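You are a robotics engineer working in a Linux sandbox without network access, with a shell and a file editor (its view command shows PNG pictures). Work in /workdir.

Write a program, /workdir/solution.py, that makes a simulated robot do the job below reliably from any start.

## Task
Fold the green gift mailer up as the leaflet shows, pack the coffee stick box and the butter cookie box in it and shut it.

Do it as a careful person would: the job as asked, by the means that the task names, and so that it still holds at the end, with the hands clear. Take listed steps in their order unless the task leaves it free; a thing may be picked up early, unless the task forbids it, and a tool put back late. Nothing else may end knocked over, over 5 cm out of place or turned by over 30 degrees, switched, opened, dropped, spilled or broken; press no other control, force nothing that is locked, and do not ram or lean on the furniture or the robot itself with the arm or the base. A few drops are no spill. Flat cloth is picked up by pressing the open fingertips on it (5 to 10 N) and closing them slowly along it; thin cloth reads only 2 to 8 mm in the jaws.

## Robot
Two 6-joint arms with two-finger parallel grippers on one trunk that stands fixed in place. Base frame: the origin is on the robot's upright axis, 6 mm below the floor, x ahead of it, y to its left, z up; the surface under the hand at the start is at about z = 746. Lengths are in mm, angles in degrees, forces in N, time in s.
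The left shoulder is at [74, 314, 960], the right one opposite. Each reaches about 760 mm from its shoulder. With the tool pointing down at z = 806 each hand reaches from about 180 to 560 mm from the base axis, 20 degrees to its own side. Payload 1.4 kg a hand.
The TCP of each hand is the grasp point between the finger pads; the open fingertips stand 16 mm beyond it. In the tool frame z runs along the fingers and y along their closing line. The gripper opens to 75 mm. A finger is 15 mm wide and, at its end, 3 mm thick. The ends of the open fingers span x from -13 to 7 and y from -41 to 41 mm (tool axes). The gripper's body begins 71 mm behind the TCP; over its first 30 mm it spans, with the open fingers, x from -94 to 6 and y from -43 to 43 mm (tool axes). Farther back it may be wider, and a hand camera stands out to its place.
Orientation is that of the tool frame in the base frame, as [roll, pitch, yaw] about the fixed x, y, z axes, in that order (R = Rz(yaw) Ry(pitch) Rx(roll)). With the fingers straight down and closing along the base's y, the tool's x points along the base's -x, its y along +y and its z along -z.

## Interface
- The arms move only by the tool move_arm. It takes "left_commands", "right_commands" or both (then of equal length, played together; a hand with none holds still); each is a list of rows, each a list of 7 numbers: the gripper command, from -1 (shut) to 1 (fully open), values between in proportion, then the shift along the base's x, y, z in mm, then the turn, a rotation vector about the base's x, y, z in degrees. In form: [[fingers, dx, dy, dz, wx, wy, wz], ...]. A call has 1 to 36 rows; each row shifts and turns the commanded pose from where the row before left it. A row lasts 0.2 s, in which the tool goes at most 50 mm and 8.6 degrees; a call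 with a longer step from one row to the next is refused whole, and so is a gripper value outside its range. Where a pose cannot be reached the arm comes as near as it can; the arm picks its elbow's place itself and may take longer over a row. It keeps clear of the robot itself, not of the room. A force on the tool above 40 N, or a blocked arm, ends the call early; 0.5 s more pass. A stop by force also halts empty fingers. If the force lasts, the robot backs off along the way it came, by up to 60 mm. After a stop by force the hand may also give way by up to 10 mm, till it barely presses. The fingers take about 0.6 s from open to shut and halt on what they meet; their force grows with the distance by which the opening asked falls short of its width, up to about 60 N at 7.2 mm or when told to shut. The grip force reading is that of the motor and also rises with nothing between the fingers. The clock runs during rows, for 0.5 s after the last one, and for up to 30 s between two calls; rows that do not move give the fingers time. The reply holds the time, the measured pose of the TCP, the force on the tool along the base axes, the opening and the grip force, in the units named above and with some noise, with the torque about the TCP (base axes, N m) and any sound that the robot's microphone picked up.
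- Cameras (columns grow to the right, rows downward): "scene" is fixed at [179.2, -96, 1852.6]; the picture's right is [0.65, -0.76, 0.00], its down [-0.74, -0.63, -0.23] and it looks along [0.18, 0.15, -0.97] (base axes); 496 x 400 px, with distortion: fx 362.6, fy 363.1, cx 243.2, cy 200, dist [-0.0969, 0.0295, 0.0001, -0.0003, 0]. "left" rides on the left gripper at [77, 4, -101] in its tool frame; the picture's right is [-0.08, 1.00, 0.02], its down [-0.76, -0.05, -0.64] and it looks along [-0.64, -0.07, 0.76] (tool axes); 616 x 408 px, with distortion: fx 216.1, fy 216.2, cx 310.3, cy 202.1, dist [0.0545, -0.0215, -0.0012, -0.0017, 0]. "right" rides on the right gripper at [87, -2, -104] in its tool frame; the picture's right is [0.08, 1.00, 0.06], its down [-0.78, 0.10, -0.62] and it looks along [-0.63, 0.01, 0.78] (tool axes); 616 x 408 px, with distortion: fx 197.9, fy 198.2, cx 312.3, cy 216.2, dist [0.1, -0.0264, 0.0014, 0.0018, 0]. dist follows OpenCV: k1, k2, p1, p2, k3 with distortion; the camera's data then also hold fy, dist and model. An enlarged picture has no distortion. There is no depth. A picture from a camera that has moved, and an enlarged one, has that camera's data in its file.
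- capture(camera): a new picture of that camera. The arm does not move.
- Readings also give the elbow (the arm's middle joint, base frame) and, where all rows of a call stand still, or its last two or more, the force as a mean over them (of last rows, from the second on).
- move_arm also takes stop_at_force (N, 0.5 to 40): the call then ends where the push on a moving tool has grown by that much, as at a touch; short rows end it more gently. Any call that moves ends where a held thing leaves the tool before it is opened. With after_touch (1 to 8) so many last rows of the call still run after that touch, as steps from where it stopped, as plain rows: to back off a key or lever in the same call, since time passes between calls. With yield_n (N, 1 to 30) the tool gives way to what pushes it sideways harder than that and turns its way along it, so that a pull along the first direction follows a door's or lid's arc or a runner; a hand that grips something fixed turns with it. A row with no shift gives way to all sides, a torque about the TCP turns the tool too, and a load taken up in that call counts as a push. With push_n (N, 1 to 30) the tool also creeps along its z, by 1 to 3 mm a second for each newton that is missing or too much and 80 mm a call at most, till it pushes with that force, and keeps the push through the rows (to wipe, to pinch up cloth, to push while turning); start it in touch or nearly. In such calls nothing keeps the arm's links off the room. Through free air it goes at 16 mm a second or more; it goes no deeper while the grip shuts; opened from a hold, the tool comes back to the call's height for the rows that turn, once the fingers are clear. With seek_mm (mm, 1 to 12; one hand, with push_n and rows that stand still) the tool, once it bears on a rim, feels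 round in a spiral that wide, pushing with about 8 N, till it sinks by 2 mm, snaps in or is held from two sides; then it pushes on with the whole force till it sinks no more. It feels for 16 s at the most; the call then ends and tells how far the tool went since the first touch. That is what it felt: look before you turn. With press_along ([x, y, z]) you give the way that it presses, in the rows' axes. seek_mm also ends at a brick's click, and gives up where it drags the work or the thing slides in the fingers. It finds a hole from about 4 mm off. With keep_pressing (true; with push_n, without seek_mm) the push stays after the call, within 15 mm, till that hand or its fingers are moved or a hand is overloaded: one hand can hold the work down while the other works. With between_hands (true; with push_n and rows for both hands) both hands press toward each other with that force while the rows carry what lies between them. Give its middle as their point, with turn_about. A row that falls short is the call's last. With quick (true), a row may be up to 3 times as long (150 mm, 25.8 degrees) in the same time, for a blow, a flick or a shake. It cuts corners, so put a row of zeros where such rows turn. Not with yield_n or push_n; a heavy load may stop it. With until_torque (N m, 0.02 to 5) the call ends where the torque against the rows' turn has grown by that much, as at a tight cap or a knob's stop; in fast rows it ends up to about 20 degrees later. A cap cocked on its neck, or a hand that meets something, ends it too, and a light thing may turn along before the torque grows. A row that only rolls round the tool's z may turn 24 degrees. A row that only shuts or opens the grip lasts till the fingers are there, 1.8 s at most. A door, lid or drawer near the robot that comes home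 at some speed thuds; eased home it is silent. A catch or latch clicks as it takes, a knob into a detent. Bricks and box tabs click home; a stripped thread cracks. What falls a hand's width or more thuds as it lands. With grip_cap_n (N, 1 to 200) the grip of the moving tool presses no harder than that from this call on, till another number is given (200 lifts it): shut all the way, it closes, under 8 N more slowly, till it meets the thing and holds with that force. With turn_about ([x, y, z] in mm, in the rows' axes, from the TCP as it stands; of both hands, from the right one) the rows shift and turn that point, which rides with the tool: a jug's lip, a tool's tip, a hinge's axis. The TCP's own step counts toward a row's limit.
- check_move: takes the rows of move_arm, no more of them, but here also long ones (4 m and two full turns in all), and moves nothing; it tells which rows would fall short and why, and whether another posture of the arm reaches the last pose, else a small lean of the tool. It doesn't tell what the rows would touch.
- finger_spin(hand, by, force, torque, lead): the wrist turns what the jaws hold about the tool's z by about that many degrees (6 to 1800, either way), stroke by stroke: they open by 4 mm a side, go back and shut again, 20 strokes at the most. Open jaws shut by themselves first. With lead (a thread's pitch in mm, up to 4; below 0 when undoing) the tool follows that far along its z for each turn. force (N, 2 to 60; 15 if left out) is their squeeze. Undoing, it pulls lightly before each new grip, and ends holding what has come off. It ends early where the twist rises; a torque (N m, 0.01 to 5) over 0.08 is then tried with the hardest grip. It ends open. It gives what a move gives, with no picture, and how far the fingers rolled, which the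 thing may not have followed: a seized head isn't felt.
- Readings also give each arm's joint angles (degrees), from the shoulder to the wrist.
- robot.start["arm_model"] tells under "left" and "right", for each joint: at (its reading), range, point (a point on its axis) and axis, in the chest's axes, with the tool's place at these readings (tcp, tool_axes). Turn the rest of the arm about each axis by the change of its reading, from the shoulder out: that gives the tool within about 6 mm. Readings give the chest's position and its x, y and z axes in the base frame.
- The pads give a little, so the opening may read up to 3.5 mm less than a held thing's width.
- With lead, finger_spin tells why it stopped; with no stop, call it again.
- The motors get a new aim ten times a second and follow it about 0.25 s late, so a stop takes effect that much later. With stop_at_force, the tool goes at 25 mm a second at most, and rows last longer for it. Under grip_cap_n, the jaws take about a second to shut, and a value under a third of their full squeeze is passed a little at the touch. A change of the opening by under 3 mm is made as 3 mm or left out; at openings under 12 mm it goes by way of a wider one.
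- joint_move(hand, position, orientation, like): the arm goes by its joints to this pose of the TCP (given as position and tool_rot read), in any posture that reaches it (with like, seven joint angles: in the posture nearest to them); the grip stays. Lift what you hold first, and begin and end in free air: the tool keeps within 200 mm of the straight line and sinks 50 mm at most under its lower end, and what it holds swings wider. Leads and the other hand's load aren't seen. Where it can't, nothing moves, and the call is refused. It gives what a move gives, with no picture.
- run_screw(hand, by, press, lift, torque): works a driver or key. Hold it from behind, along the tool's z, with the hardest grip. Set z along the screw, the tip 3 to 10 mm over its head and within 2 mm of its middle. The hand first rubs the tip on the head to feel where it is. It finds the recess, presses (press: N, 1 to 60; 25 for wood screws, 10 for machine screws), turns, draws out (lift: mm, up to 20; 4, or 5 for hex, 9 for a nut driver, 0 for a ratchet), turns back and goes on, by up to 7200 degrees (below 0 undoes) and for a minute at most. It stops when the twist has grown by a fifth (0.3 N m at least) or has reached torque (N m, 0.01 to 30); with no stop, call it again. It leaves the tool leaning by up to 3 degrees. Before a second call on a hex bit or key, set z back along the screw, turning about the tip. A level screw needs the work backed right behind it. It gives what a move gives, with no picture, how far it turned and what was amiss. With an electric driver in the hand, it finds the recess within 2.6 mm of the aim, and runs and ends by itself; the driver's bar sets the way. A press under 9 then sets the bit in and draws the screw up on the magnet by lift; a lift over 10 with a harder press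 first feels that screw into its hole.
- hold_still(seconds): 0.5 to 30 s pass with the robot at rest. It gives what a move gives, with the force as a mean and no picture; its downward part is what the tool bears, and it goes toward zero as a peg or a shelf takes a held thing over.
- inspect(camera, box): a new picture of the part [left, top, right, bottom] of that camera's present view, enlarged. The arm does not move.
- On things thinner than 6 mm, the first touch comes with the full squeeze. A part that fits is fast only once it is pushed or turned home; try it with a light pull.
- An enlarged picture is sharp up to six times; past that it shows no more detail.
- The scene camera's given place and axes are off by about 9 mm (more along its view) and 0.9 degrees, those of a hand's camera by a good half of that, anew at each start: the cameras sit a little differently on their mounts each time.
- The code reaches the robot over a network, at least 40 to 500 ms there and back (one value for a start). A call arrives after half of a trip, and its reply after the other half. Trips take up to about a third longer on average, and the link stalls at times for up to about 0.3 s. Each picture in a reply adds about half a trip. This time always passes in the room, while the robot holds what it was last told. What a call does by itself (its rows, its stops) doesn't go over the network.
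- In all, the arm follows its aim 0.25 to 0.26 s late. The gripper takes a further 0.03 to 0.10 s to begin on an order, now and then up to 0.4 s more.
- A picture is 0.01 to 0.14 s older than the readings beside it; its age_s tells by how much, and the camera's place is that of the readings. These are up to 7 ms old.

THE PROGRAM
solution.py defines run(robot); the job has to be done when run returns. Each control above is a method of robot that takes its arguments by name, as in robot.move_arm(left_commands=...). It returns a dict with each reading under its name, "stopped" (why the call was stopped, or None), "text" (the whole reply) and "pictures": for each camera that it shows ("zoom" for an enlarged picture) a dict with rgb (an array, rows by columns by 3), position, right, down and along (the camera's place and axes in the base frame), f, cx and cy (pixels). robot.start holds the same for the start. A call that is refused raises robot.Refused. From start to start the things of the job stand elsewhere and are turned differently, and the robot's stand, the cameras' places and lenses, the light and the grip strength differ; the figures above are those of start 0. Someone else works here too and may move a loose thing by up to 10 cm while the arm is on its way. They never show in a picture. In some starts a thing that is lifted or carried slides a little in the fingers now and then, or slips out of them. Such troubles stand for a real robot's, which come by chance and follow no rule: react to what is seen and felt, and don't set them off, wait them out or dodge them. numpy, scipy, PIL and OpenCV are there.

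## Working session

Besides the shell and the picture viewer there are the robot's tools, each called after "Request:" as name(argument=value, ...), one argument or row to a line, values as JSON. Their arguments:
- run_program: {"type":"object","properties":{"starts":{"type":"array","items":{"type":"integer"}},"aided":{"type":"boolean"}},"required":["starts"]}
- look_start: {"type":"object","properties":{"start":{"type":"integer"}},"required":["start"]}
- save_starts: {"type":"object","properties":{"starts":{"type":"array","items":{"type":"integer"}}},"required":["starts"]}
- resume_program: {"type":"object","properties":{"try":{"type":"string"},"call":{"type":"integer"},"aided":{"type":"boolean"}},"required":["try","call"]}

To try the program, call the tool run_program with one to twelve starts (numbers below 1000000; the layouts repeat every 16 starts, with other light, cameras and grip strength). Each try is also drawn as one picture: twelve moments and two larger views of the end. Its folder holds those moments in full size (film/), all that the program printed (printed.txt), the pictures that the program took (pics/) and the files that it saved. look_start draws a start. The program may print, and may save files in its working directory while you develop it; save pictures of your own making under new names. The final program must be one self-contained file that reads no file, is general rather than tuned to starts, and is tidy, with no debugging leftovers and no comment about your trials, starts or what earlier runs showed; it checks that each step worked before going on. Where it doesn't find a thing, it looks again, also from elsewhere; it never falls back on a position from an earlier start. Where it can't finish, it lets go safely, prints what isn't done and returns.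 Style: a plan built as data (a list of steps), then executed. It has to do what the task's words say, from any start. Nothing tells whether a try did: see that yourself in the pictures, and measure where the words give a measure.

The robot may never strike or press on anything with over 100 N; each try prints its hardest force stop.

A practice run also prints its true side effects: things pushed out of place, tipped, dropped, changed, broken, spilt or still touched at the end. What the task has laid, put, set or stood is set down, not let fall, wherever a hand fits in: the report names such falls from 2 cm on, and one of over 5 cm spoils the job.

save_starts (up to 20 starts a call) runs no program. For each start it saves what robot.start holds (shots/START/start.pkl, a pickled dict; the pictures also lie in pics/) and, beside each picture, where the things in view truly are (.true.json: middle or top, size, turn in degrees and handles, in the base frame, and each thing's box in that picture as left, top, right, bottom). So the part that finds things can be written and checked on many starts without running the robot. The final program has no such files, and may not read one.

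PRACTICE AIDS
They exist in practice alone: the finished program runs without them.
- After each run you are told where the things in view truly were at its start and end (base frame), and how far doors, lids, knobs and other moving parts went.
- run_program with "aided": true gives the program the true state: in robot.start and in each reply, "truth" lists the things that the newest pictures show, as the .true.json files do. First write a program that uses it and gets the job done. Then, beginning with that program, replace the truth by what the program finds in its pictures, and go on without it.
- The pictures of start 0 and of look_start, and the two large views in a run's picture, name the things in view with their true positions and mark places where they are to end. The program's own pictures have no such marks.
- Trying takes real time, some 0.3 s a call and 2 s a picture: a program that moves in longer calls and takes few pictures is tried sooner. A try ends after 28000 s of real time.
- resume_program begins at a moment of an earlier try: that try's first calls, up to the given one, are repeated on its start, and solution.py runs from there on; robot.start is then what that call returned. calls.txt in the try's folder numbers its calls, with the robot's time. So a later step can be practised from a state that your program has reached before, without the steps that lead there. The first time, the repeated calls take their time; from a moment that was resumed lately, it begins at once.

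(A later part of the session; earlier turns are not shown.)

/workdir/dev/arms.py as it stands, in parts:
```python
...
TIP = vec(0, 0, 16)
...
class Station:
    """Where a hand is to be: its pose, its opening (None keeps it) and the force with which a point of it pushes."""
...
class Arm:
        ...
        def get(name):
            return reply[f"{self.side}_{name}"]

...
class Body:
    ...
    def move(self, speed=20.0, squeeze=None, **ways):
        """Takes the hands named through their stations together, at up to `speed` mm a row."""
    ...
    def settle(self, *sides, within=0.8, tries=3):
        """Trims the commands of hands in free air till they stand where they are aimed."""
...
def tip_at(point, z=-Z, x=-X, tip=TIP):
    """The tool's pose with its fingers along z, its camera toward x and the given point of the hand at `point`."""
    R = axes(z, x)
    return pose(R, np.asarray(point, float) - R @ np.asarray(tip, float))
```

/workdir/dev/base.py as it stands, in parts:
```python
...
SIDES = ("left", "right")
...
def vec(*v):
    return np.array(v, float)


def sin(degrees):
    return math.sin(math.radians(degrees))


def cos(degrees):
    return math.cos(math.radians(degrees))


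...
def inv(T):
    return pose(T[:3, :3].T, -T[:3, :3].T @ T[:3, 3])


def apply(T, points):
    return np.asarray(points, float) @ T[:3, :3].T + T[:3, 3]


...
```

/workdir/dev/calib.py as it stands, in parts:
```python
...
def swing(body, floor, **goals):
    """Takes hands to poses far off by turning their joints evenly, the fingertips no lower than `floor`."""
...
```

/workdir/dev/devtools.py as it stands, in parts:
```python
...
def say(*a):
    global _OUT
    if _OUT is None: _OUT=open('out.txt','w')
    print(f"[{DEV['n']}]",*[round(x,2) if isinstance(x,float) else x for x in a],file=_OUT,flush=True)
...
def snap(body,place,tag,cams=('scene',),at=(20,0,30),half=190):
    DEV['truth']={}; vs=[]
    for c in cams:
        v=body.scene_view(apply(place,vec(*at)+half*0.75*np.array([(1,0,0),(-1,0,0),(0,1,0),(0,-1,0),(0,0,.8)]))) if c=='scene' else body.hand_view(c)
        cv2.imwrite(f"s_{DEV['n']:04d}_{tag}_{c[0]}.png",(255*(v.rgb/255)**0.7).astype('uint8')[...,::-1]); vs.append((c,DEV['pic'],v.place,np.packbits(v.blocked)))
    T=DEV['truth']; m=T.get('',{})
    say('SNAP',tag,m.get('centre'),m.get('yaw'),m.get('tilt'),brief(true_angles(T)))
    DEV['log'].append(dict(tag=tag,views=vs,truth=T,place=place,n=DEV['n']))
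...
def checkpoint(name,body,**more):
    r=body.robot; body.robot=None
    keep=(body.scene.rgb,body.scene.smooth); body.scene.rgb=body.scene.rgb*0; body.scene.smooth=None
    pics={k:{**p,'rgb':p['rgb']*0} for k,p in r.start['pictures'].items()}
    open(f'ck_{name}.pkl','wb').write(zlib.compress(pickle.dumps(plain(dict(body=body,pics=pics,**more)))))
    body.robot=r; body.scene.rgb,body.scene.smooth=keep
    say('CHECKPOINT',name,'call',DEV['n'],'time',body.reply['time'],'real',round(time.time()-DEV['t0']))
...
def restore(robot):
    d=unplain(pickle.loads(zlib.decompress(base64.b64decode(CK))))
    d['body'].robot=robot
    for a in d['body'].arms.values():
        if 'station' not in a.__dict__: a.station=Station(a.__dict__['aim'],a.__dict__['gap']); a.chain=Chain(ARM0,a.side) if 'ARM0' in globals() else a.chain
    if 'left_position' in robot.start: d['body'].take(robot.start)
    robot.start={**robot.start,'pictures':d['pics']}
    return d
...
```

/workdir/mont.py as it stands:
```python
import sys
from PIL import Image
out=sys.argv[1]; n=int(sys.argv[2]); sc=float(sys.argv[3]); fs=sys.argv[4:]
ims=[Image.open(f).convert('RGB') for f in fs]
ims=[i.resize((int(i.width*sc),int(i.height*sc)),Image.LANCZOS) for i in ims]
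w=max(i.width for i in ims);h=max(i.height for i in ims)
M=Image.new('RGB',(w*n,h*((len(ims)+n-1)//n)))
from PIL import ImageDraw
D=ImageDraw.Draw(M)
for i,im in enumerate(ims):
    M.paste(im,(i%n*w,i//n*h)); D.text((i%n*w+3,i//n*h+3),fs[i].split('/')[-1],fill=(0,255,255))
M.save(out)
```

```bash
cd /workdir && cat dev/devtools.py && cat dev/e4.py && cat dev/e3.py && cat mk.sh last.sh && ls runs && ls shots/0 shots/0/pics
```

```text
import pickle, time, base64, zlib, traceback
np.set_printoptions(precision=1,suppress=True,linewidth=200)
_OUT=None; DEV={'truth':{},'n':0,'log':[],'t0':time.time()}
def say(*a):
    global _OUT
    if _OUT is None: _OUT=open('out.txt','w')
    print(f"[{DEV['n']}]",*[round(x,2) if isinstance(x,float) else x for x in a],file=_OUT,flush=True)
STD=('position','tool_rot','contact_force','ft_torque','opening','gripper_force','joint angles','elbow','mean force','axes','z of','time','text','pictures','stopped','truth','taken','enlarged')
class Spy:
    def __init__(s,robot): s._r=robot; s.start=robot.start; s.Refused=robot.Refused
    def __getattr__(s,n):
        f=getattr(s._r,n)
        def g(**k):
            r=f(**k); DEV['n']+=1
            if n not in('inspect','capture'):
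                ex={k:v for k,v in r.items() if not k.endswith(STD)}
                if r['stopped'] or ex: say('NOTE',r['stopped'],ex)
            else:
                DEV['last']={t['name'].replace('green gift mailer','').strip():t for t in r.get('truth') or []}
                DEV['truth'].update(DEV['last']); DEV['pic']=list(r['pictures'].values())[0]
            return r
        return g
SHORT={'front wall':'front','back wall':'back','tuck flap':'tuck','lid':'lid'}
for _s in SIDES: SHORT.update({f'{_s} outer wall':f'{_s} outer',f'{_s} wall top':f'{_s} top',f'{_s} inner wall':f'{_s} inner',f'{_s} lid wing':f'{_s} wing',f'{_s} front ear':f'{_s} front ear',f'{_s} back ear':f'{_s} back ear'})
def brief(A): return ' '.join(f"{n.replace('left ','L').replace('right ','R').replace('front ear','fe').replace('back ear','be')}={A[n]:.0f}" for n in CREASES if n in A)
def true_angles(T): return {SHORT[n]:t['now'] for n,t in T.items() if n in SHORT}
def snap(body,place,tag,cams=('scene',),at=(20,0,30),half=190):
    DEV['truth']={}; vs=[]
    for c in cams:
        v=body.scene_view(apply(place,vec(*at)+half*0.75*np.array([(1,0,0),(-1,0,0),(0,1,0),(0,-1,0),(0,0,.8)]))) if c=='scene' else body.hand_view(c)
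        cv2.imwrite(f"s_{DEV['n']:04d}_{tag}_{c[0]}.png",(255*(v.rgb/255)**0.7).astype('uint8')[...,::-1]); vs.append((c,DEV['pic'],v.place,np.packbits(v.blocked)))
    T=DEV['truth']; m=T.get('',{})
    say('SNAP',tag,m.get('centre'),m.get('yaw'),m.get('tilt'),brief(true_angles(T)))
    DEV['log'].append(dict(tag=tag,views=vs,truth=T,place=place,n=DEV['n']))
def where(body,place,side):
    a=body.arms[side]; B=inv(place)
    say('  ',side,'tip',apply(B@a.tool,TIP),'aim',apply(B@a.aim,TIP),'F',B[:3,:3]@a.force,'open',a.opening,'q',a.q.round().astype(int))
def checkpoint(name,body,**more):
    r=body.robot; body.robot=None
    keep=(body.scene.rgb,body.scene.smooth); body.scene.rgb=body.scene.rgb*0; body.scene.smooth=None
    pics={k:{**p,'rgb':p['rgb']*0} for k,p in r.start['pictures'].items()}
    open(f'ck_{name}.pkl','wb').write(zlib.compress(pickle.dumps(plain(dict(body=body,pics=pics,**more)))))
    body.robot=r; body.scene.rgb,body.scene.smooth=keep
    say('CHECKPOINT',name,'call',DEV['n'],'time',body.reply['time'],'real',round(time.time()-DEV['t0']))
def plain(o):
    if isinstance(o,dict): return {k:plain(v) for k,v in o.items()}
    if type(o).__name__ in globals() and hasattr(o,'__dict__'): return {'__c':type(o).__name__,**plain(o.__dict__)}
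    return o
def unplain(o):
    if isinstance(o,dict):
        d={k:unplain(v) for k,v in o.items() if k!='__c'}
        if '__c' in o:
            x=object.__new__(globals()[o['__c']]); x.__dict__.update(d); return x
        return d
    return o
def restore(robot):
    d=unplain(pickle.loads(zlib.decompress(base64.b64decode(CK))))
    d['body'].robot=robot
    for a in d['body'].arms.values():
        if 'station' not in a.__dict__: a.station=Station(a.__dict__['aim'],a.__dict__['gap']); a.chain=Chain(ARM0,a.side) if 'ARM0' in globals() else a.chain
    if 'left_position' in robot.start: d['body'].take(robot.start)
    robot.start={**robot.start,'pictures':d['pics']}
    return d
def run(robot):
    try: main(Spy(robot))
    except Exception: say(traceback.format_exc())
    say('END real',round(time.time()-DEV['t0']))
    pickle.dump(DEV['log'],open('log.pkl','wb'))
def refit(body,place):
    v=body.scene_view(apply(place, np.vstack([panel.outline for panel in PANELS.values()]))); g=v.place
    fit_camera(v, frames(place, {}), [60, 60, .01, 0.01, 0.01, 4])
    return g@inv(v.place)@place
def main(robot):
    d=restore(robot); body=d['body']; place=d['place']
    def S(p,z=-Z,x=-X,tip=TIP,gap=None,F=(0,0,0)): return Station(place@tip_at(p,z,x,tip),gap,place[:3,:3]@vec(*F),tip)
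    H=lambda z,F=(0,0,0): S((40,20,z),z=(0,-.7,-1),gap=0,F=F)
    def N(u,z,tilt,gap=25,y=-35,F=(0,0,0)):
        return S((-54-u,y,z),(sin(tilt),0,-cos(tilt)),-Y,(0,(gap/2+1.1),16),gap,F)
    def A(a,r,tilt,f=0,t=0): return N(r*cos(a),r*sin(a)-1.5,tilt,F=(f*cos(a)+t*sin(a),0,-f*sin(a)+t*cos(a)))
    swing(body,850,left=H(40),right=N(72,40,12))
    body.move(left=[H(5)],right=[N(69,8,12)]); body.settle(*SIDES)
    body.move(5,left=[H(-3),H(-3,(0,0,-14))],right=[N(69,-2,12),N(69,-2,12,F=(0,0,-1.5))]); where(body,place,'right');where(body,place,'left')
    body.move(3,left=[H(-3,(0,0,-14)),H(-3,(-3,0,-14))],right=[N(63,-2,12,F=(0,0,-1)),N(63,-2,12,F=(5,0,-1))]); where(body,place,'right')
    at=dict(at=(-70,-20,20),half=110)
    for a,r,t,f in ((3,63,12,5),(10,63,12,5),(20,63,15,4),(35,62,20,3),(50,58,25,1),(60,50,25,0)):
        body.move(2,right=[A(a,r,t,f,1)]); where(body,place,'right')
        snap(body,place,f'a{a}',('scene',),**at)
    for a in (60,90,120,150):
        body.move(8,right=[A(min(a,90),50,10),A(a,50,25,0,1)]); where(body,place,'right')
        snap(body,place,f'a{a}',('scene',),**at)
        body.move(8,right=[A(min(a,90),50,10),A(45,55,0),A(20,75,0)])
        snap(body,place,f'free',('scene',),**at)
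    robot.hold_still(seconds=10)
    snap(body,place,f'free',('scene',),**at)
    checkpoint('x',body,place=place)
def main(robot):
    body=Body(robot)
    swing(body,900,**{s:(parked(s),WIDE) for s in SIDES})
    place=find_blank(body)
    for s in SIDES: calibrate(body,s,place)
    snap(body,place,'flat',half=300)
    checkpoint('cal',body,place=place)
    for s in SIDES:
        P=lambda z: place@tip_at((0,sign(s)*50,z),x=(-1,sign(s)*.5,0))
        swing(body,850,**{s:(P(40),0)})
        body.move(**{s:[P(10)]}); body.settle(s); where(body,place,s)
        for z in (6,4,2,0,-2,-5,-10,-15,-20,-10,0,5):
            body.move(**{s:[P(z)]}); where(body,place,s)
        body.move(**{s:[P(60)]})
        swing(body,850,**{s:(parked(s),0)})
    snap(body,place,'flat',half=300)
#!/bin/bash
# mk.sh EXPERIMENT [checkpoint.pkl]
cd /workdir
{ for f in $(cat dev/ORDER); do cat dev/$f.py; done; cat dev/devtools.py; if [ -n "$2" ]; then echo "CK='$(base64 -w0 $2)'"; else echo "CK=None"; fi; cat dev/$1.py; } > solution.py
python3 -m py_compile solution.py
#!/bin/bash
# last.sh [ncol scale glob] : print out.txt of the newest run and montage its snaps
cd /workdir; d=$(ls -d runs/* | tail -1); echo $d $(date +%T); cat $d/out.txt | cut -c1-230
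[ -n "$1" ] && python3 mont.py pics/m.png $1 $2 $(ls $d/s_*${3}*.png)
002_start15
003_start15
004_start15
005_start15
006_start14
007_start15
008_start15
009_start15
010_start15
011_start15
012_start15
shots/0:
pics
start.pkl

shots/0/pics:
000_left.json
000_left.png
000_left.true.json
000_right.json
000_right.png
000_right.true.json
000_scene.json
000_scene.png
000_scene.true.json
```

View /workdir/start0/pics/000_scene.png

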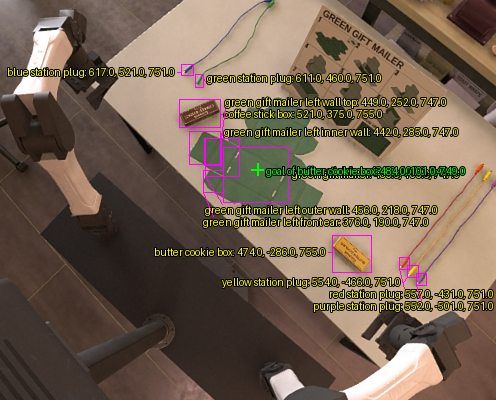

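```bash
cd /workdir && cat shots/15/pics/000_scene.true.json | python3 -c "
import json,sys
d=json.load(sys.stdin)
for t in (d if isinstance(d,list) else d.get('things',d)): print(t)
" | cut -c1-420; ls runs/012_start15; cat runs/012_start15/printed.txt | head -30
```

```text
{'name': 'green gift mailer', 'centre': [372.0, 36.0, 750.0], 'size': [176.0, 108.0, 3.0], 'yaw': -97.0, 'tilt': 0, 'foot_top_z': [749.0, 752.0], 'box': [188, 191, 261, 248]}
{'name': 'coffee stick box', 'centre': [484.0, 309.0, 758.0], 'size': [125.0, 46.0, 19.0], 'yaw': -63.0, 'tilt': 0, 'foot_top_z': [749.0, 768.0], 'box': [190, 138, 232, 163]}
{'name': 'green gift mailer inside', 'top': [376.0, 35.0, 752.0], 'size': [132.0, 81.0], 'yaw': -97.0}
{'name': 'butter cookie box', 'centre': [377.0, -385.0, 758.0], 'size': [115.0, 44.0, 19.0], 'yaw': -45.0, 'tilt': 0, 'foot_top_z': [749.0, 768.0], 'box': [306, 328, 380, 372]}
{'name': 'green gift mailer right wall top', 'centre': [353.0, -118.0, 750.0], 'moves': 'turns', 'axis': [-0.99, 0.12, 0.0], 'pivot': [354.0, -115.0, 750.0], 'now': 0.0, 'shut_open': [90.0, 0.0], 'box': [225, 253, 273, 269]}
{'name': 'green gift mailer right outer wall', 'centre': [357.0, -83.0, 750.0], 'moves': 'turns', 'axis': [-0.99, 0.12, 0.0], 'pivot': [361.0, -52.0, 750.0], 'now': -0.0, 'shut_open': [90.0, 0.0], 'box': [213, 234, 274, 267]}
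{'name': 'green gift mailer right front ear', 'centre': [275.0, -62.0, 750.0], 'handles': [[277.0, -81.0, 750.0]], 'moves': 'turns', 'axis': [-0.99, 0.12, 0.0], 'pivot': [276.0, -38.0, 750.0], 'now': -0.0, 'shut_open': [90.0, 0.0], 'box': [184, 247, 219, 268]}
{'name': 'green gift mailer right inner wall', 'centre': [349.0, -152.0, 750.0], 'handles': [[346.0, -175.0, 750.0]], 'moves': 'turns', 'axis': [-0.99, 0.12, 0.0], 'pivot': [353.0, -121.0, 750.0], 'now': 0.0, 'shut_open': [90.0, 0.0], 'box': [227, 255, 286, 290]}
{'name': 'green gift mailer right back ear', 'centre': [442.0, -83.0, 750.0], 'handles': [[436.0, -100.0, 750.0]], 'moves': 'turns', 'axis': [-0.99, 0.12, 0.0], 'pivot': [447.0, -59.0, 750.0], 'now': 0.0, 'shut_open': [90.0, 0.0], 'box': [262, 226, 290, 248]}
{'name': 'green gift mailer front wall', 'centre': [287.0, 46.0, 750.0], 'moves': 'turns', 'axis': [0.12, 0.99, 0.0], 'pivot': [318.0, 42.0, 750.0], 'now': 0.0, 'shut_open': [90.0, 0.0], 'box': [162, 202, 212, 255]}
{'name': 'green gift mailer back wall', 'centre': [457.0, 25.0, 750.0], 'moves': 'turns', 'axis': [-0.12, -0.99, 0.0], 'pivot': [425.0, 29.0, 750.0], 'now': -0.0, 'shut_open': [90.0, 0.0], 'box': [233, 186, 287, 234]}
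{'name': 'green gift mailer right lid wing', 'centre': [528.0, -84.0, 750.0], 'handles': [[536.0, -108.0, 750.0]], 'moves': 'turns', 'axis': [-0.99, 0.12, 0.0], 'pivot': [529.0, -61.0, 750.0], 'now': 0.0, 'shut_open': [90.0, 0.0], 'box': [286, 215, 329, 234]}
{'name': 'green gift mailer left front ear', 'centre': [302.0, 154.0, 750.0], 'handles': [[308.0, 171.0, 750.0]], 'moves': 'turns', 'axis': [0.99, -0.12, 0.0], 'pivot': [297.0, 130.0, 750.0], 'now': -0.0, 'shut_open': [90.0, 0.0], 'box': [162, 191, 187, 208]}
{'name': 'green gift mailer lid', 'centre': [540.0, 15.0, 750.0], 'moves': 'turns', 'axis': [-0.12, -0.99, 0.0], 'pivot': [488.0, 21.0, 750.0], 'now': -0.0, 'shut_open': [90.0, 0.0], 'box': [257, 179, 326, 225]}
{'name': 'green gift mailer left outer wall', 'centre': [386.0, 155.0, 750.0], 'moves': 'turns', 'axis': [0.99, -0.12, 0.0], 'pivot': [383.0, 123.0, 750.0], 'now': -0.0, 'shut_open': [90.0, 0.0], 'box': [180, 178, 231, 201]}
{'name': 'green gift mailer left inner wall', 'centre': [395.0, 223.0, 750.0], 'handles': [[398.0, 246.0, 750.0]], 'moves': 'turns', 'axis': [0.99, -0.12, 0.0], 'pivot': [391.0, 193.0, 750.0], 'now': 0.0, 'shut_open': [90.0, 0.0], 'box': [176, 166, 220, 185]}
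calls.txt
ck_x.pkl
film
film.png
log.pkl
out.txt
pics
printed.txt
s_0008_a3_s.png
s_0010_a10_s.png
s_0012_a20_s.png
s_0014_a35_s.png
s_0016_a50_s.png
s_0018_a60_s.png
s_0020_a60_s.png
s_0022_free_s.png
s_0024_a90_s.png
s_0026_free_s.png
s_0028_a120_s.png
s_0030_free_s.png
s_0032_a150_s.png
s_0034_free_s.png
s_0036_free_s.png
solution.py
```

```bash
cd /workdir && cat > dev/e5.py <<'EOF'
def main(robot):
    d=restore(robot); body=d['body']; place=d['place']
    def S(p,z=-Z,x=-X,tip=TIP,gap=None,F=(0,0,0)): return Station(place@tip_at(p,z,x,tip),gap,place[:3,:3]@vec(*F),tip)
    H=lambda z,F=(0,0,0): S((-80,20,z),z=(0,-.7,-1),gap=0,F=F)
    gap=25; tip=(0,-(gap/2+1.1),16)
    def N(u,z,tilt,F=(0,0,0)):
        return S((-80,-85-u,z),(0,sin(tilt),-cos(tilt)),-X,tip,gap,F)
    def A(a,r,tilt,f=0,t=0): return N(r*cos(a),r*sin(a)-1.5,tilt,F=(0,f*cos(a)+t*sin(a),-f*sin(a)+t*cos(a)))
    def polar():
        p=apply(inv(place)@body.arms['right'].tool,tip); u,z=-85-p[1],p[2]+1.5
        say('   polar',math.degrees(math.atan2(z,u)),math.hypot(u,z),p,inv(place)[:3,:3]@body.arms['right'].force)
    swing(body,850,left=H(40),right=N(60,40,12))
    body.move(left=[H(5)],right=[N(56,8,12)]); body.settle(*SIDES)
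    body.move(5,left=[H(-3),H(-3,(0,0,-15))],right=[N(56,-2,12),N(56,-2,12,F=(0,0,-1.5))]); polar()
    body.move(3,left=[H(-3,(0,0,-15)),H(-3,(0,-6,-15))],right=[N(50,-2,12,F=(0,0,-1)),N(50,-2,12,F=(0,8,-1))]); polar()
    at=dict(at=(-80,-100,20),half=90)
    for a,r,t,f in ((3,50,12,8),(10,50,12,8),(20,50,12,8),(30,50,12,8),(45,50,12,7),(60,50,12,6)):
        body.move(2,right=[A(a,r,t,f,0)]); polar()
        snap(body,place,f'a{a}',('scene',),**at)
    body.move(5,left=[H(-3,(0,0,-15))],right=[A(60,52,12),A(45,70,12)]); polar()
    snap(body,place,f'free',('scene',),**at)
    robot.hold_still(seconds=10)
    snap(body,place,f'free',('scene',),**at)
    checkpoint('x',body,place=place)
EOF
./mk.sh e5 runs/007_start15/ck_cal.pkl
```

```text
(no output)
```

Request:
resume_program(
  try="007_start15",
  call=76,
  aided=true,
)

```text
start 15: the program ran to its end; ended at 123 s after 23 calls; force stops 0; side effects: gift mailer front is still touched; picture: runs/013_start15/film.png
truly, at the start (base frame, mm): green gift mailer middle [372.0, 36.0, 750.0], turned -97.0 degrees; coffee stick box middle [484.0, 309.0, 758.0], turned -63.0 degrees; green gift mailer inside top [376.0, 35.0, 752.0], turned -97.0 degrees; butter cookie box middle [377.0, -385.0, 758.0], turned -45.0 degrees; green gift mailer right wall top middle [353.0, -118.0, 750.0], turned to 0.0 degrees (shut 90.0, open 0.0); green gift mailer right outer wall middle [357.0, -83.0, 750.0], turned to -0.0 degrees (shut 90.0, open 0.0); green gift mailer right front ear middle [275.0, -62.0, 750.0], turned to -0.0 degrees (shut 90.0, open 0.0); green gift mailer right inner wall middle [349.0, -152.0, 750.0], turned to 0.0 degrees (shut 90.0, open 0.0); green gift mailer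 right back ear middle [442.0, -83.0, 750.0], turned to 0.0 degrees (shut 90.0, open 0.0); green gift mailer front wall middle [287.0, 46.0, 750.0], turned to 0.0 degrees (shut 90.0, open 0.0); green gift mailer back wall middle [457.0, 25.0, 750.0], turned to -0.0 degrees (shut 90.0, open 0.0); green gift mailer right lid wing middle [528.0, -84.0, 750.0], turned to 0.0 degrees (shut 90.0, open 0.0); green gift mailer left front ear middle [302.0, 154.0, 750.0], turned to -0.0 degrees (shut 90.0, open 0.0); green gift mailer lid middle [540.0, 15.0, 750.0], turned to -0.0 degrees (shut 90.0, open 0.0); green gift mailer left outer wall middle [386.0, 155.0, 750.0], turned to -0.0 degrees (shut 90.0, open 0.0); green gift mailer left inner wall middle [395.0, 223.0, 750.0], turned to 0.0 degrees (shut 90.0, open 0.0)
truly, at the end (base frame, mm): green gift mailer middle [372.0, 36.0, 750.0], turned -97.0 degrees; coffee stick box middle [484.0, 309.0, 758.0], turned -63.0 degrees; green gift mailer inside top [376.0, 35.0, 752.0], turned -97.0 degrees; butter cookie box middle [377.0, -385.0, 758.0], turned -45.0 degrees; green gift mailer front wall middle [287.0, 46.0, 750.0], turned to -0.0 degrees (shut 90.0, open 0.0); green gift mailer right front ear middle [275.0, -62.0, 754.0], turned to 9.0 degrees (shut 90.0, open 0.0); green gift mailer left front ear middle [301.0, 154.0, 750.0], turned to 0.0 degrees (shut 90.0, open 0.0); green gift mailer right outer wall middle [357.0, -84.0, 750.0], turned to -0.0 degrees (shut 90.0, open 0.0); green gift mailer right wall top middle [353.0, -118.0, 750.0], turned to -0.0 degrees (shut 90.0, open 0.0); green gift mailer left outer wall middle [386.0, 155.0, 750.0], turned to 0.0 degrees (shut 90.0, open 0.0); green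 gift mailer right inner wall middle [349.0, -152.0, 750.0], turned to -0.0 degrees (shut 90.0, open 0.0); green gift mailer left wall top middle [391.0, 189.0, 750.0], turned to -0.0 degrees (shut 90.0, open 0.0); green gift mailer back wall middle [457.0, 25.0, 750.0], turned to -0.0 degrees (shut 90.0, open 0.0); green gift mailer right back ear middle [442.0, -83.0, 750.0], turned to -0.0 degrees (shut 90.0, open 0.0); green gift mailer left inner wall middle [395.0, 223.0, 750.0], turned to -0.0 degrees (shut 90.0, open 0.0); green gift mailer left back ear middle [468.0, 133.0, 750.0], turned to 0.0 degrees (shut 90.0, open 0.0)
truly, parts that move: green gift mailer right wall top turns from 90 (shut) to 0 (open) degrees: 0 at the start, 0 to 0 on the way, -0 at the end; green gift mailer right outer wall turns from 90 (shut) to 0 (open) degrees: -0 at the start, -0 to -0 on the way, -0 at the end; green gift mailer right front ear turns from 90 (shut) to 0 (open) degrees: -0 at the start, -0 to 19.7 on the way, 9 at the end; green gift mailer right inner wall turns from 90 (shut) to 0 (open) degrees: 0 at the start, 0 to 0 on the way, -0 at the end; green gift mailer right back ear turns from 90 (shut) to 0 (open) degrees: 0 at the start, 0 to 0 on the way, -0 at the end; green gift mailer front wall turns from 90 (shut) to 0 (open) degrees: 0 at the start, 0 to 0 on the way, -0 at the end; green gift mailer back wall turns from 90 (shut) to 0 (open) degrees: -0 at the start, -0 to -0 on the way, -0 at the end; green gift mailer right lid wing turns from 90 (shut) to 0 (open) degrees: 0 at the start, 0 to 0 on the way, 0 at the end
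```

```bash
cd /workdir && ./last.sh 4 0.5
```

```text
runs/013_start15 14:18:27
[6]    polar 0.43 55.91 [ -80.6 -140.9   -1.1] [-0.6 -1.   1. ]
[7]    polar 1.64 45.98 [ -79.7 -131.    -0.2] [-2.7 -9.2  3.5]
[8]    polar 2.11 45.86 [ -79.6 -130.8    0.2] [ 0.1 -8.4  0. ]
[9] SNAP a3 [372.0, 36.0, 750.0] -97.0 0 front=-0 back=-0 Lfe=0 Lbe=0 Louter=0 Ltop=-0 Linner=-0 Rfe=0 Rbe=0 Router=-0 Rtop=-0 Rinner=-0
[10]    polar 4.38 46.05 [ -79.6 -130.9    2. ] [ 1.  -6.7  0. ]
[11] SNAP a10 [372.0, 36.0, 750.0] -97.0 0 front=-0 back=-0 Lfe=0 Lbe=0 Louter=0 Ltop=-0 Linner=-0 Rfe=3 Rbe=0 Router=-0 Rtop=-0 Rinner=-0
[12]    polar 14.6 46.56 [ -79.7 -130.1   10.2] [-0.6 -7.6  1. ]
[13] SNAP a20 [372.0, 36.0, 750.0] -97.0 0 front=-0 back=-0 Lfe=0 Lbe=0 Louter=0 Ltop=-0 Linner=-0 Rfe=12 Rbe=0 Router=-0 Rtop=-0 Rinner=-0
[14]    polar 22.83 47.32 [ -79.6 -128.6   16.9] [-0.9 -6.3  0. ]
[15] SNAP a30 [372.0, 36.0, 750.0] -97.0 0 front=-0 back=-0 Lfe=0 Lbe=0 Louter=0 Ltop=-0 Linner=-0 Rfe=20 Rbe=0 Router=-0 Rtop=-0 Rinner=-0
[16]    polar 36.88 46.94 [ -79.3 -122.5   26.7] [-2.3 -4.2  0.8]
[17] SNAP a45 [372.0, 36.0, 750.0] -97.0 0 front=-0 back=-0 Lfe=0 Lbe=0 Louter=0 Ltop=-0 Linner=-0 Rfe=9 Rbe=0 Router=-0 Rtop=-0 Rinner=-0
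[18]    polar 70.08 40.35 [-77.  -98.8  36.4] [-1.1 -1.2 -0.4]
[19] SNAP a60 [372.0, 36.0, 750.0] -97.0 0 front=-0 back=-0 Lfe=0 Lbe=0 Louter=0 Ltop=-0 Linner=-0 Rfe=9 Rbe=0 Router=-0 Rtop=-0 Rinner=-0
[20]    polar 43.96 67.85 [ -81.4 -133.8   45.6] [ 0.4  1.2 -0.7]
[21] SNAP free [372.0, 36.0, 750.0] -97.0 0 front=-0 back=-0 Lfe=0 Lbe=0 Louter=0 Ltop=-0 Linner=-0 Rfe=9 Rbe=0 Router=-0 Rtop=-0 Rinner=-0
[23] SNAP free [372.0, 36.0, 750.0] -97.0 0 front=-0 back=-0 Lfe=0 Lbe=0 Louter=0 Ltop=-0 Linner=-0 Rfe=9 Rbe=-0 Router=-0 Rtop=-0 Rinner=-0
[23] CHECKPOINT x call 23 time 112.2 real 42
[23] END real 42
```

```bash
cd /workdir && cat > dev/e6.py <<'EOF'
def main(robot):
    d=restore(robot); body=d['body']; place=d['place']
    def S(p,z=-Z,x=-X,tip=TIP,gap=None,F=(0,0,0)): return Station(place@tip_at(p,z,x,tip),gap,place[:3,:3]@vec(*F),tip)
    gap=0; tip=(0,2.2,16)
    def N(u,z,tilt,F=(0,0,0)):
        return S((-80,-85-u,z),(0,sin(tilt),-cos(tilt)),-X,tip,gap,F)
    def A(a,r,tilt): return N(r*cos(a)+1.5*sin(a),r*sin(a)-1.5*cos(a),tilt)
    def polar():
        p=apply(inv(place)@body.arms['right'].tool,tip); u,z=-85-p[1],p[2]
        say('   polar',math.degrees(math.atan2(z,u)),math.hypot(u,z),p,apply(inv(place)@body.arms['right'].aim,tip),inv(place)[:3,:3]@body.arms['right'].force)
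    body.move(10,right=[N(60,30,50),N(56,3,50)]); body.settle('right'); polar()
    body.move(4,right=[N(42,3,50),A(15,40,50),A(30,38,50),A(45,38,40)]); polar()
    at=dict(at=(-80,-90,20),half=90)
    last=45
    for a in (45,70,95,120,150,170):
        body.move(6,right=[A(b,38,30) for b in range(min(last,a),a+1,5)]); polar()
        snap(body,place,f'a{a}',('scene',),**at)
        if a==120:
            robot.hold_still(seconds=15)
        body.move(6,right=[A(b,38 if b>20 else 55,30) for b in range(a,max(a-61,9),-5)]); last=max(a-60,10)
        snap(body,place,f'free',('scene',),**at)
        if a in(95,150):
            robot.hold_still(seconds=15)
            snap(body,place,f'free',('scene',),**at)
    checkpoint('x',body,place=place)
EOF
./mk.sh e6 runs/013_start15/ck_x.pkl
```

```text
(no output)
```

Request:
resume_program(
  try="013_start15",
  call=99,
  aided=true,
)

```text
start 15: the program ran to its end; ended at 219 s after 33 calls; force stops 0; side effects: gift mailer front is still touched; gift mailer right front ear is still touched; picture: runs/014_start15/film.png
truly, at the start (base frame, mm): green gift mailer middle [372.0, 36.0, 750.0], turned -97.0 degrees; coffee stick box middle [484.0, 309.0, 758.0], turned -63.0 degrees; green gift mailer inside top [376.0, 35.0, 752.0], turned -97.0 degrees; butter cookie box middle [377.0, -385.0, 758.0], turned -45.0 degrees; green gift mailer right wall top middle [353.0, -118.0, 750.0], turned to 0.0 degrees (shut 90.0, open 0.0); green gift mailer right outer wall middle [357.0, -83.0, 750.0], turned to -0.0 degrees (shut 90.0, open 0.0); green gift mailer right front ear middle [275.0, -62.0, 750.0], turned to -0.0 degrees (shut 90.0, open 0.0); green gift mailer right inner wall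 middle [349.0, -152.0, 750.0], turned to 0.0 degrees (shut 90.0, open 0.0); green gift mailer right back ear middle [442.0, -83.0, 750.0], turned to 0.0 degrees (shut 90.0, open 0.0); green gift mailer front wall middle [287.0, 46.0, 750.0], turned to 0.0 degrees (shut 90.0, open 0.0); green gift mailer back wall middle [457.0, 25.0, 750.0], turned to -0.0 degrees (shut 90.0, open 0.0); green gift mailer right lid wing middle [528.0, -84.0, 750.0], turned to 0.0 degrees (shut 90.0, open 0.0); green gift mailer left front ear middle [302.0, 154.0, 750.0], turned to -0.0 degrees (shut 90.0, open 0.0); green gift mailer lid middle [540.0, 15.0, 750.0], turned to -0.0 degrees (shut 90.0, open 0.0); green gift mailer left outer wall middle [386.0, 155.0, 750.0], turned to -0.0 degrees (shut 90.0, open 0.0); green gift mailer left inner wall middle [395.0, 223.0, 750.0], turned to 0.0 degrees (shut 90.0, open 0.0)
truly, at the end (base frame, mm): green gift mailer middle [372.0, 36.0, 750.0], turned -97.0 degrees; coffee stick box middle [484.0, 309.0, 758.0], turned -63.0 degrees; green gift mailer inside top [376.0, 35.0, 752.0], turned -97.0 degrees; butter cookie box middle [377.0, -385.0, 758.0], turned -45.0 degrees; green gift mailer right front ear middle [279.0, -29.0, 772.0], turned to 113.8 degrees (shut 90.0, open 0.0); green gift mailer front wall middle [287.0, 46.0, 750.0], turned to -0.0 degrees (shut 90.0, open 0.0); green gift mailer left front ear middle [301.0, 154.0, 750.0], turned to 0.0 degrees (shut 90.0, open 0.0); green gift mailer right outer wall middle [357.0, -84.0, 750.0], turned to -0.0 degrees (shut 90.0, open 0.0); green gift mailer right wall top middle [353.0, -118.0, 750.0], turned to -0.0 degrees (shut 90.0, open 0.0); green gift mailer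 left outer wall middle [386.0, 155.0, 750.0], turned to 0.0 degrees (shut 90.0, open 0.0); green gift mailer right inner wall middle [349.0, -152.0, 750.0], turned to -0.0 degrees (shut 90.0, open 0.0); green gift mailer left wall top middle [391.0, 189.0, 750.0], turned to -0.0 degrees (shut 90.0, open 0.0); green gift mailer back wall middle [457.0, 25.0, 750.0], turned to -0.0 degrees (shut 90.0, open 0.0); green gift mailer right back ear middle [442.0, -83.0, 750.0], turned to -0.0 degrees (shut 90.0, open 0.0); green gift mailer left inner wall middle [395.0, 223.0, 750.0], turned to -0.0 degrees (shut 90.0, open 0.0); green gift mailer left back ear middle [468.0, 133.0, 750.0], turned to -0.0 degrees (shut 90.0, open 0.0)
truly, parts that move: green gift mailer right wall top turns from 90 (shut) to 0 (open) degrees: 0 at the start, 0 to 0 on the way, -0 at the end; green gift mailer right outer wall turns from 90 (shut) to 0 (open) degrees: -0 at the start, -0 to -0 on the way, -0 at the end; green gift mailer right front ear turns from 90 (shut) to 0 (open) degrees: -0 at the start, -0 to 167.6 on the way, 113.8 at the end; green gift mailer right inner wall turns from 90 (shut) to 0 (open) degrees: 0 at the start, 0 to 0 on the way, -0 at the end; green gift mailer right back ear turns from 90 (shut) to 0 (open) degrees: 0 at the start, 0 to 0 on the way, -0 at the end; green gift mailer front wall turns from 90 (shut) to 0 (open) degrees: 0 at the start, 0 to 0 on the way, -0 at the end; green gift mailer back wall turns from 90 (shut) to 0 (open) degrees: -0 at the start, -0 to -0 on the way, -0 at the end; green gift mailer right lid wing turns from 90 (shut) to 0 (open) degrees: 0 at the start, 0 to 0 on the way, 0 at the end
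```

```bash
cd /workdir && tail -3 runs/013_start15/calls.txt | cut -c1-200; ./last.sh 4 0.5
```

```text
97 112.2 s inspect
98 122.8 s hold_still
99 122.9 s inspect
runs/014_start15 14:22:22
[3]    polar 2.68 55.37 [ -79.8 -140.3    2.6] [ -80. -141.    3.] [-0.1 -0.4  0.6]
[4]    polar 33.15 38.74 [ -84.7 -117.4   21.2] [ -80.  -112.9   25.8] [ 2.5 -3.6 -2. ]
[5]    polar 32.04 39.57 [ -84.7 -118.5   21. ] [ -80.  -112.9   25.8] [ 0.5 -2.5 -1.7]
[6] SNAP a45 [372.0, 36.0, 750.0] -97.0 0 front=-0 back=-0 Lfe=0 Lbe=0 Louter=0 Ltop=-0 Linner=-0 Rfe=39 Rbe=-0 Router=-0 Rtop=-0 Rinner=-0
[8] SNAP free [372.0, 36.0, 750.0] -97.0 0 front=-0 back=-0 Lfe=0 Lbe=0 Louter=0 Ltop=-0 Linner=-0 Rfe=18 Rbe=-0 Router=-0 Rtop=-0 Rinner=-0
[9]    polar 53.92 37.09 [ -84.3 -106.8   30. ] [-80.  -99.4  35.2] [-0.7 -1.6 -0.8]
[10] SNAP a70 [372.0, 36.0, 750.0] -97.0 0 front=-0 back=-0 Lfe=0 Lbe=0 Louter=0 Ltop=-0 Linner=-0 Rfe=57 Rbe=-0 Router=-0 Rtop=-0 Rinner=-0
[12] SNAP free [372.0, 36.0, 750.0] -97.0 0 front=-0 back=-0 Lfe=0 Lbe=0 Louter=0 Ltop=-0 Linner=-0 Rfe=28 Rbe=-0 Router=-0 Rtop=-0 Rinner=-0
[13]    polar 87.34 36.28 [-84.1 -86.7  36.2] [-80.  -83.2  38. ] [-3.2 -2.   1.1]
[14] SNAP a95 [372.0, 36.0, 750.0] -97.0 0 front=-0 back=-0 Lfe=0 Lbe=0 Louter=0 Ltop=-0 Linner=-0 Rfe=86 Rbe=-0 Router=-0 Rtop=-0 Rinner=-0
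[16] SNAP free [372.0, 36.0, 750.0] -97.0 0 front=-0 back=-0 Lfe=0 Lbe=0 Louter=0 Ltop=-0 Linner=-0 Rfe=45 Rbe=-0 Router=-0 Rtop=-0 Rinner=-0
[18] SNAP free [372.0, 36.0, 750.0] -97.0 0 front=-0 back=-0 Lfe=0 Lbe=-0 Louter=0 Ltop=-0 Linner=-0 Rfe=45 Rbe=-0 Router=-0 Rtop=-0 Rinner=-0
[19]    polar 113.25 36.02 [-85.4 -70.8  33.1] [-80.  -67.3  33.7] [-1.2 -2.3  1. ]
[20] SNAP a120 [372.0, 36.0, 750.0] -97.0 0 front=-0 back=-0 Lfe=0 Lbe=-0 Louter=0 Ltop=-0 Linner=-0 Rfe=113 Rbe=-0 Router=-0 Rtop=-0 Rinner=-0
[23] SNAP free [372.0, 36.0, 750.0] -97.0 0 front=-0 back=-0 Lfe=0 Lbe=-0 Louter=0 Ltop=-0 Linner=-0 Rfe=66 Rbe=-0 Router=-0 Rtop=-0 Rinner=-0
[24]    polar 144.33 37.97 [-83.8 -54.2  22.1] [-80.  -52.8  20.3] [-0.6 -1.9  1. ]
[25] SNAP a150 [372.0, 36.0, 750.0] -97.0 0 front=-0 back=-0 Lfe=0 Lbe=-0 Louter=0 Ltop=-0 Linner=-0 Rfe=145 Rbe=-0 Router=-0 Rtop=-0 Rinner=-0
[27] SNAP free [372.0, 36.0, 750.0] -97.0 0 front=-0 back=-0 Lfe=0 Lbe=-0 Louter=0 Ltop=-0 Linner=-0 Rfe=91 Rbe=-0 Router=-0 Rtop=-0 Rinner=-0
[29] SNAP free [372.0, 36.0, 750.0] -97.0 0 front=-0 back=-0 Lfe=0 Lbe=-0 Louter=0 Ltop=-0 Linner=-0 Rfe=91 Rbe=-0 Router=-0 Rtop=-0 Rinner=-0
[30]    polar 163.92 38.46 [-83.1 -48.   10.7] [-80.  -47.8   8.1] [ 0.2 -2.3  1.9]
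[31] SNAP a170 [372.0, 36.0, 750.0] -97.0 0 front=-0 back=-0 Lfe=0 Lbe=-0 Louter=0 Ltop=-0 Linner=-0 Rfe=168 Rbe=-0 Router=-0 Rtop=-0 Rinner=-0
[33] SNAP free [372.0, 36.0, 750.0] -97.0 0 front=-0 back=-0 Lfe=0 Lbe=-0 Louter=0 Ltop=-0 Linner=-0 Rfe=114 Rbe=-0 Router=-0 Rtop=-0 Rinner=-0
[33] CHECKPOINT x call 33 time 219.2 real 187
[33] END real 187
```

```bash
cd /workdir && cat > dev/e6.py <<'EOF'
def main(robot):
    d=restore(robot); body=d['body']; place=d['place']
    def S(p,z=-Z,x=-X,tip=TIP,gap=None,F=(0,0,0)): return Station(place@tip_at(p,z,x,tip),gap,place[:3,:3]@vec(*F),tip)
    gap=0; tip=(0,2.2,16)
    def N(u,z,tilt,F=(0,0,0)):
        return S((-80,-85-u,z),(0,sin(tilt),-cos(tilt)),-X,tip,gap,F)
    def A(a,r,tilt): return N(r*cos(a)+1.5*sin(a),r*sin(a)-1.5*cos(a),tilt)
    at=dict(at=(-80,-90,20),half=90)
    def sn(t): snap(body,place,t,('scene',),**at)
    def arc(a,b): body.move(8,right=[A(c,38,30) for c in np.linspace(a,b,int(abs(b-a)/10)+2)])
    arc(110,45); sn('free')
    arc(45,140); sn('140'); arc(140,50); sn('free')
    arc(50,170); sn('170'); arc(170,50); sn('free')
    arc(50,170); robot.hold_still(seconds=25); sn('170hold'); arc(170,50); sn('free')
    robot.hold_still(seconds=25); sn('free25')
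    # bend back
    body.move(10,right=[A(50,70,0),A(90,70,0),A(140,70,-10),A(140,38,-10)]+[A(c,38,-10) for c in range(130,39,-10)]); sn('back40')
    body.move(10,right=[A(c,38,-10) for c in range(40,141,10)]); sn('free')
    body.move(10,right=[A(c,38,-10) for c in range(130,9,-10)]); sn('back10')
    body.move(10,right=[A(c,38,-10) for c in range(10,141,10)]); sn('free')
    checkpoint('x',body,place=place)
EOF
./mk.sh e6 runs/014_start15/ck_x.pkl; tail -1 runs/014_start15/calls.txt
```

```text
132 219.3 s inspect
```

Request:
resume_program(
  try="014_start15",
  call=132,
  aided=true,
)

```text
start 15: the program ran to its end; ended at 310 s after 25 calls; force stops 0; side effects: gift mailer front is still touched; picture: runs/015_start15/film.png
truly, at the start (base frame, mm): green gift mailer middle [372.0, 36.0, 750.0], turned -97.0 degrees; coffee stick box middle [484.0, 309.0, 758.0], turned -63.0 degrees; green gift mailer inside top [376.0, 35.0, 752.0], turned -97.0 degrees; butter cookie box middle [377.0, -385.0, 758.0], turned -45.0 degrees; green gift mailer right wall top middle [353.0, -118.0, 750.0], turned to 0.0 degrees (shut 90.0, open 0.0); green gift mailer right outer wall middle [357.0, -83.0, 750.0], turned to -0.0 degrees (shut 90.0, open 0.0); green gift mailer right front ear middle [275.0, -62.0, 750.0], turned to -0.0 degrees (shut 90.0, open 0.0); green gift mailer right inner wall middle [349.0, -152.0, 750.0], turned to 0.0 degrees (shut 90.0, open 0.0); green gift mailer right back ear middle [442.0, -83.0, 750.0], turned to 0.0 degrees (shut 90.0, open 0.0); green gift mailer front wall middle [287.0, 46.0, 750.0], turned to 0.0 degrees (shut 90.0, open 0.0); green gift mailer back wall middle [457.0, 25.0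, 750.0], turned to -0.0 degrees (shut 90.0, open 0.0); green gift mailer right lid wing middle [528.0, -84.0, 750.0], turned to 0.0 degrees (shut 90.0, open 0.0); green gift mailer left front ear middle [302.0, 154.0, 750.0], turned to -0.0 degrees (shut 90.0, open 0.0); green gift mailer lid middle [540.0, 15.0, 750.0], turned to -0.0 degrees (shut 90.0, open 0.0); green gift mailer left outer wall middle [386.0, 155.0, 750.0], turned to -0.0 degrees (shut 90.0, open 0.0); green gift mailer left inner wall middle [395.0, 223.0, 750.0], turned to 0.0 degrees (shut 90.0, open 0.0)
truly, at the end (base frame, mm): green gift mailer middle [372.0, 36.0, 750.0], turned -97.0 degrees; coffee stick box middle [484.0, 309.0, 758.0], turned -63.0 degrees; green gift mailer inside top [376.0, 35.0, 752.0], turned -97.0 degrees; butter cookie box middle [377.0, -385.0, 758.0], turned -45.0 degrees; green gift mailer front wall middle [287.0, 46.0, 750.0], turned to -0.0 degrees (shut 90.0, open 0.0); green gift mailer right front ear middle [276.0, -56.0, 767.0], turned to 43.3 degrees (shut 90.0, open 0.0); green gift mailer left front ear middle [301.0, 154.0, 750.0], turned to 0.0 degrees (shut 90.0, open 0.0); green gift mailer right outer wall middle [357.0, -84.0, 750.0], turned to -0.0 degrees (shut 90.0, open 0.0); green gift mailer left outer wall middle [386.0, 155.0, 750.0], turned to 0.0 degrees (shut 90.0, open 0.0); green gift mailer right wall top middle [353.0, -118.0, 750.0], turned to -0.0 degrees (shut 90.0, open 0.0); green gift mailer left wall top middle [391.0, 189.0, 750.0], turned to -0.0 degrees (shut 90.0, open 0.0); green gift mailer right inner wall middle [349.0, -152.0, 750.0], turned to 0.0 degrees (shut 90.0, open 0.0); green gift mailer back wall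 middle [457.0, 25.0, 750.0], turned to -0.0 degrees (shut 90.0, open 0.0); green gift mailer right back ear middle [442.0, -83.0, 750.0], turned to -0.0 degrees (shut 90.0, open 0.0); green gift mailer left inner wall middle [395.0, 223.0, 750.0], turned to -0.0 degrees (shut 90.0, open 0.0); green gift mailer left back ear middle [468.0, 133.0, 750.0], turned to -0.0 degrees (shut 90.0, open 0.0)
truly, parts that move: green gift mailer right wall top turns from 90 (shut) to 0 (open) degrees: 0 at the start, 0 to 0 on the way, -0 at the end; green gift mailer right outer wall turns from 90 (shut) to 0 (open) degrees: -0 at the start, -0 to -0 on the way, -0 at the end; green gift mailer right front ear turns from 90 (shut) to 0 (open) degrees: -0 at the start, -0 to 168.1 on the way, 43.3 at the end; green gift mailer right inner wall turns from 90 (shut) to 0 (open) degrees: 0 at the start, 0 to 0 on the way, 0 at the end; green gift mailer right back ear turns from 90 (shut) to 0 (open) degrees: 0 at the start, 0 to 0 on the way, -0 at the end; green gift mailer front wall turns from 90 (shut) to 0 (open) degrees: 0 at the start, 0 to 0 on the way, -0 at the end; green gift mailer back wall turns from 90 (shut) to 0 (open) degrees: -0 at the start, -0 to -0 on the way, -0 at the end; green gift mailer right lid wing turns from 90 (shut) to 0 (open) degrees: 0 at the start, 0 to 0 on the way, 0 at the end
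```

```bash
cd /workdir && ./last.sh 4 0.4 | sed 's/Lfe.*Rfe/Rfe/; s/Rbe.*//'
```

```text
runs/015_start15 14:27:48
[2] SNAP free [372.0, 36.0, 750.0] -97.0 0 front=-0 back=-0 Rfe=89 
[4] SNAP 140 [372.0, 36.0, 750.0] -97.0 0 front=-0 back=-0 Rfe=136 
[6] SNAP free [372.0, 36.0, 750.0] -97.0 0 front=-0 back=-0 Rfe=89 
[8] SNAP 170 [372.0, 36.0, 750.0] -97.0 0 front=-0 back=-0 Rfe=168 
[10] SNAP free [372.0, 36.0, 750.0] -97.0 0 front=-0 back=-0 Rfe=93 
[13] SNAP 170hold [372.0, 36.0, 750.0] -97.0 0 front=-0 back=-0 Rfe=166 
[15] SNAP free [372.0, 36.0, 750.0] -97.0 0 front=-0 back=-0 Rfe=99 
[17] SNAP free25 [372.0, 36.0, 750.0] -97.0 0 front=-0 back=-0 Rfe=99 
[19] SNAP back40 [372.0, 36.0, 750.0] -97.0 0 front=-0 back=-0 Rfe=38 
[21] SNAP free [372.0, 36.0, 750.0] -97.0 0 front=-0 back=-0 Rfe=69 
[23] SNAP back10 [372.0, 36.0, 750.0] -97.0 0 front=-0 back=-0 Rfe=13 
[25] SNAP free [372.0, 36.0, 750.0] -97.0 0 front=-0 back=-0 Rfe=43 
[25] CHECKPOINT x call 25 time 309.5 real 278
[25] END real 278
```

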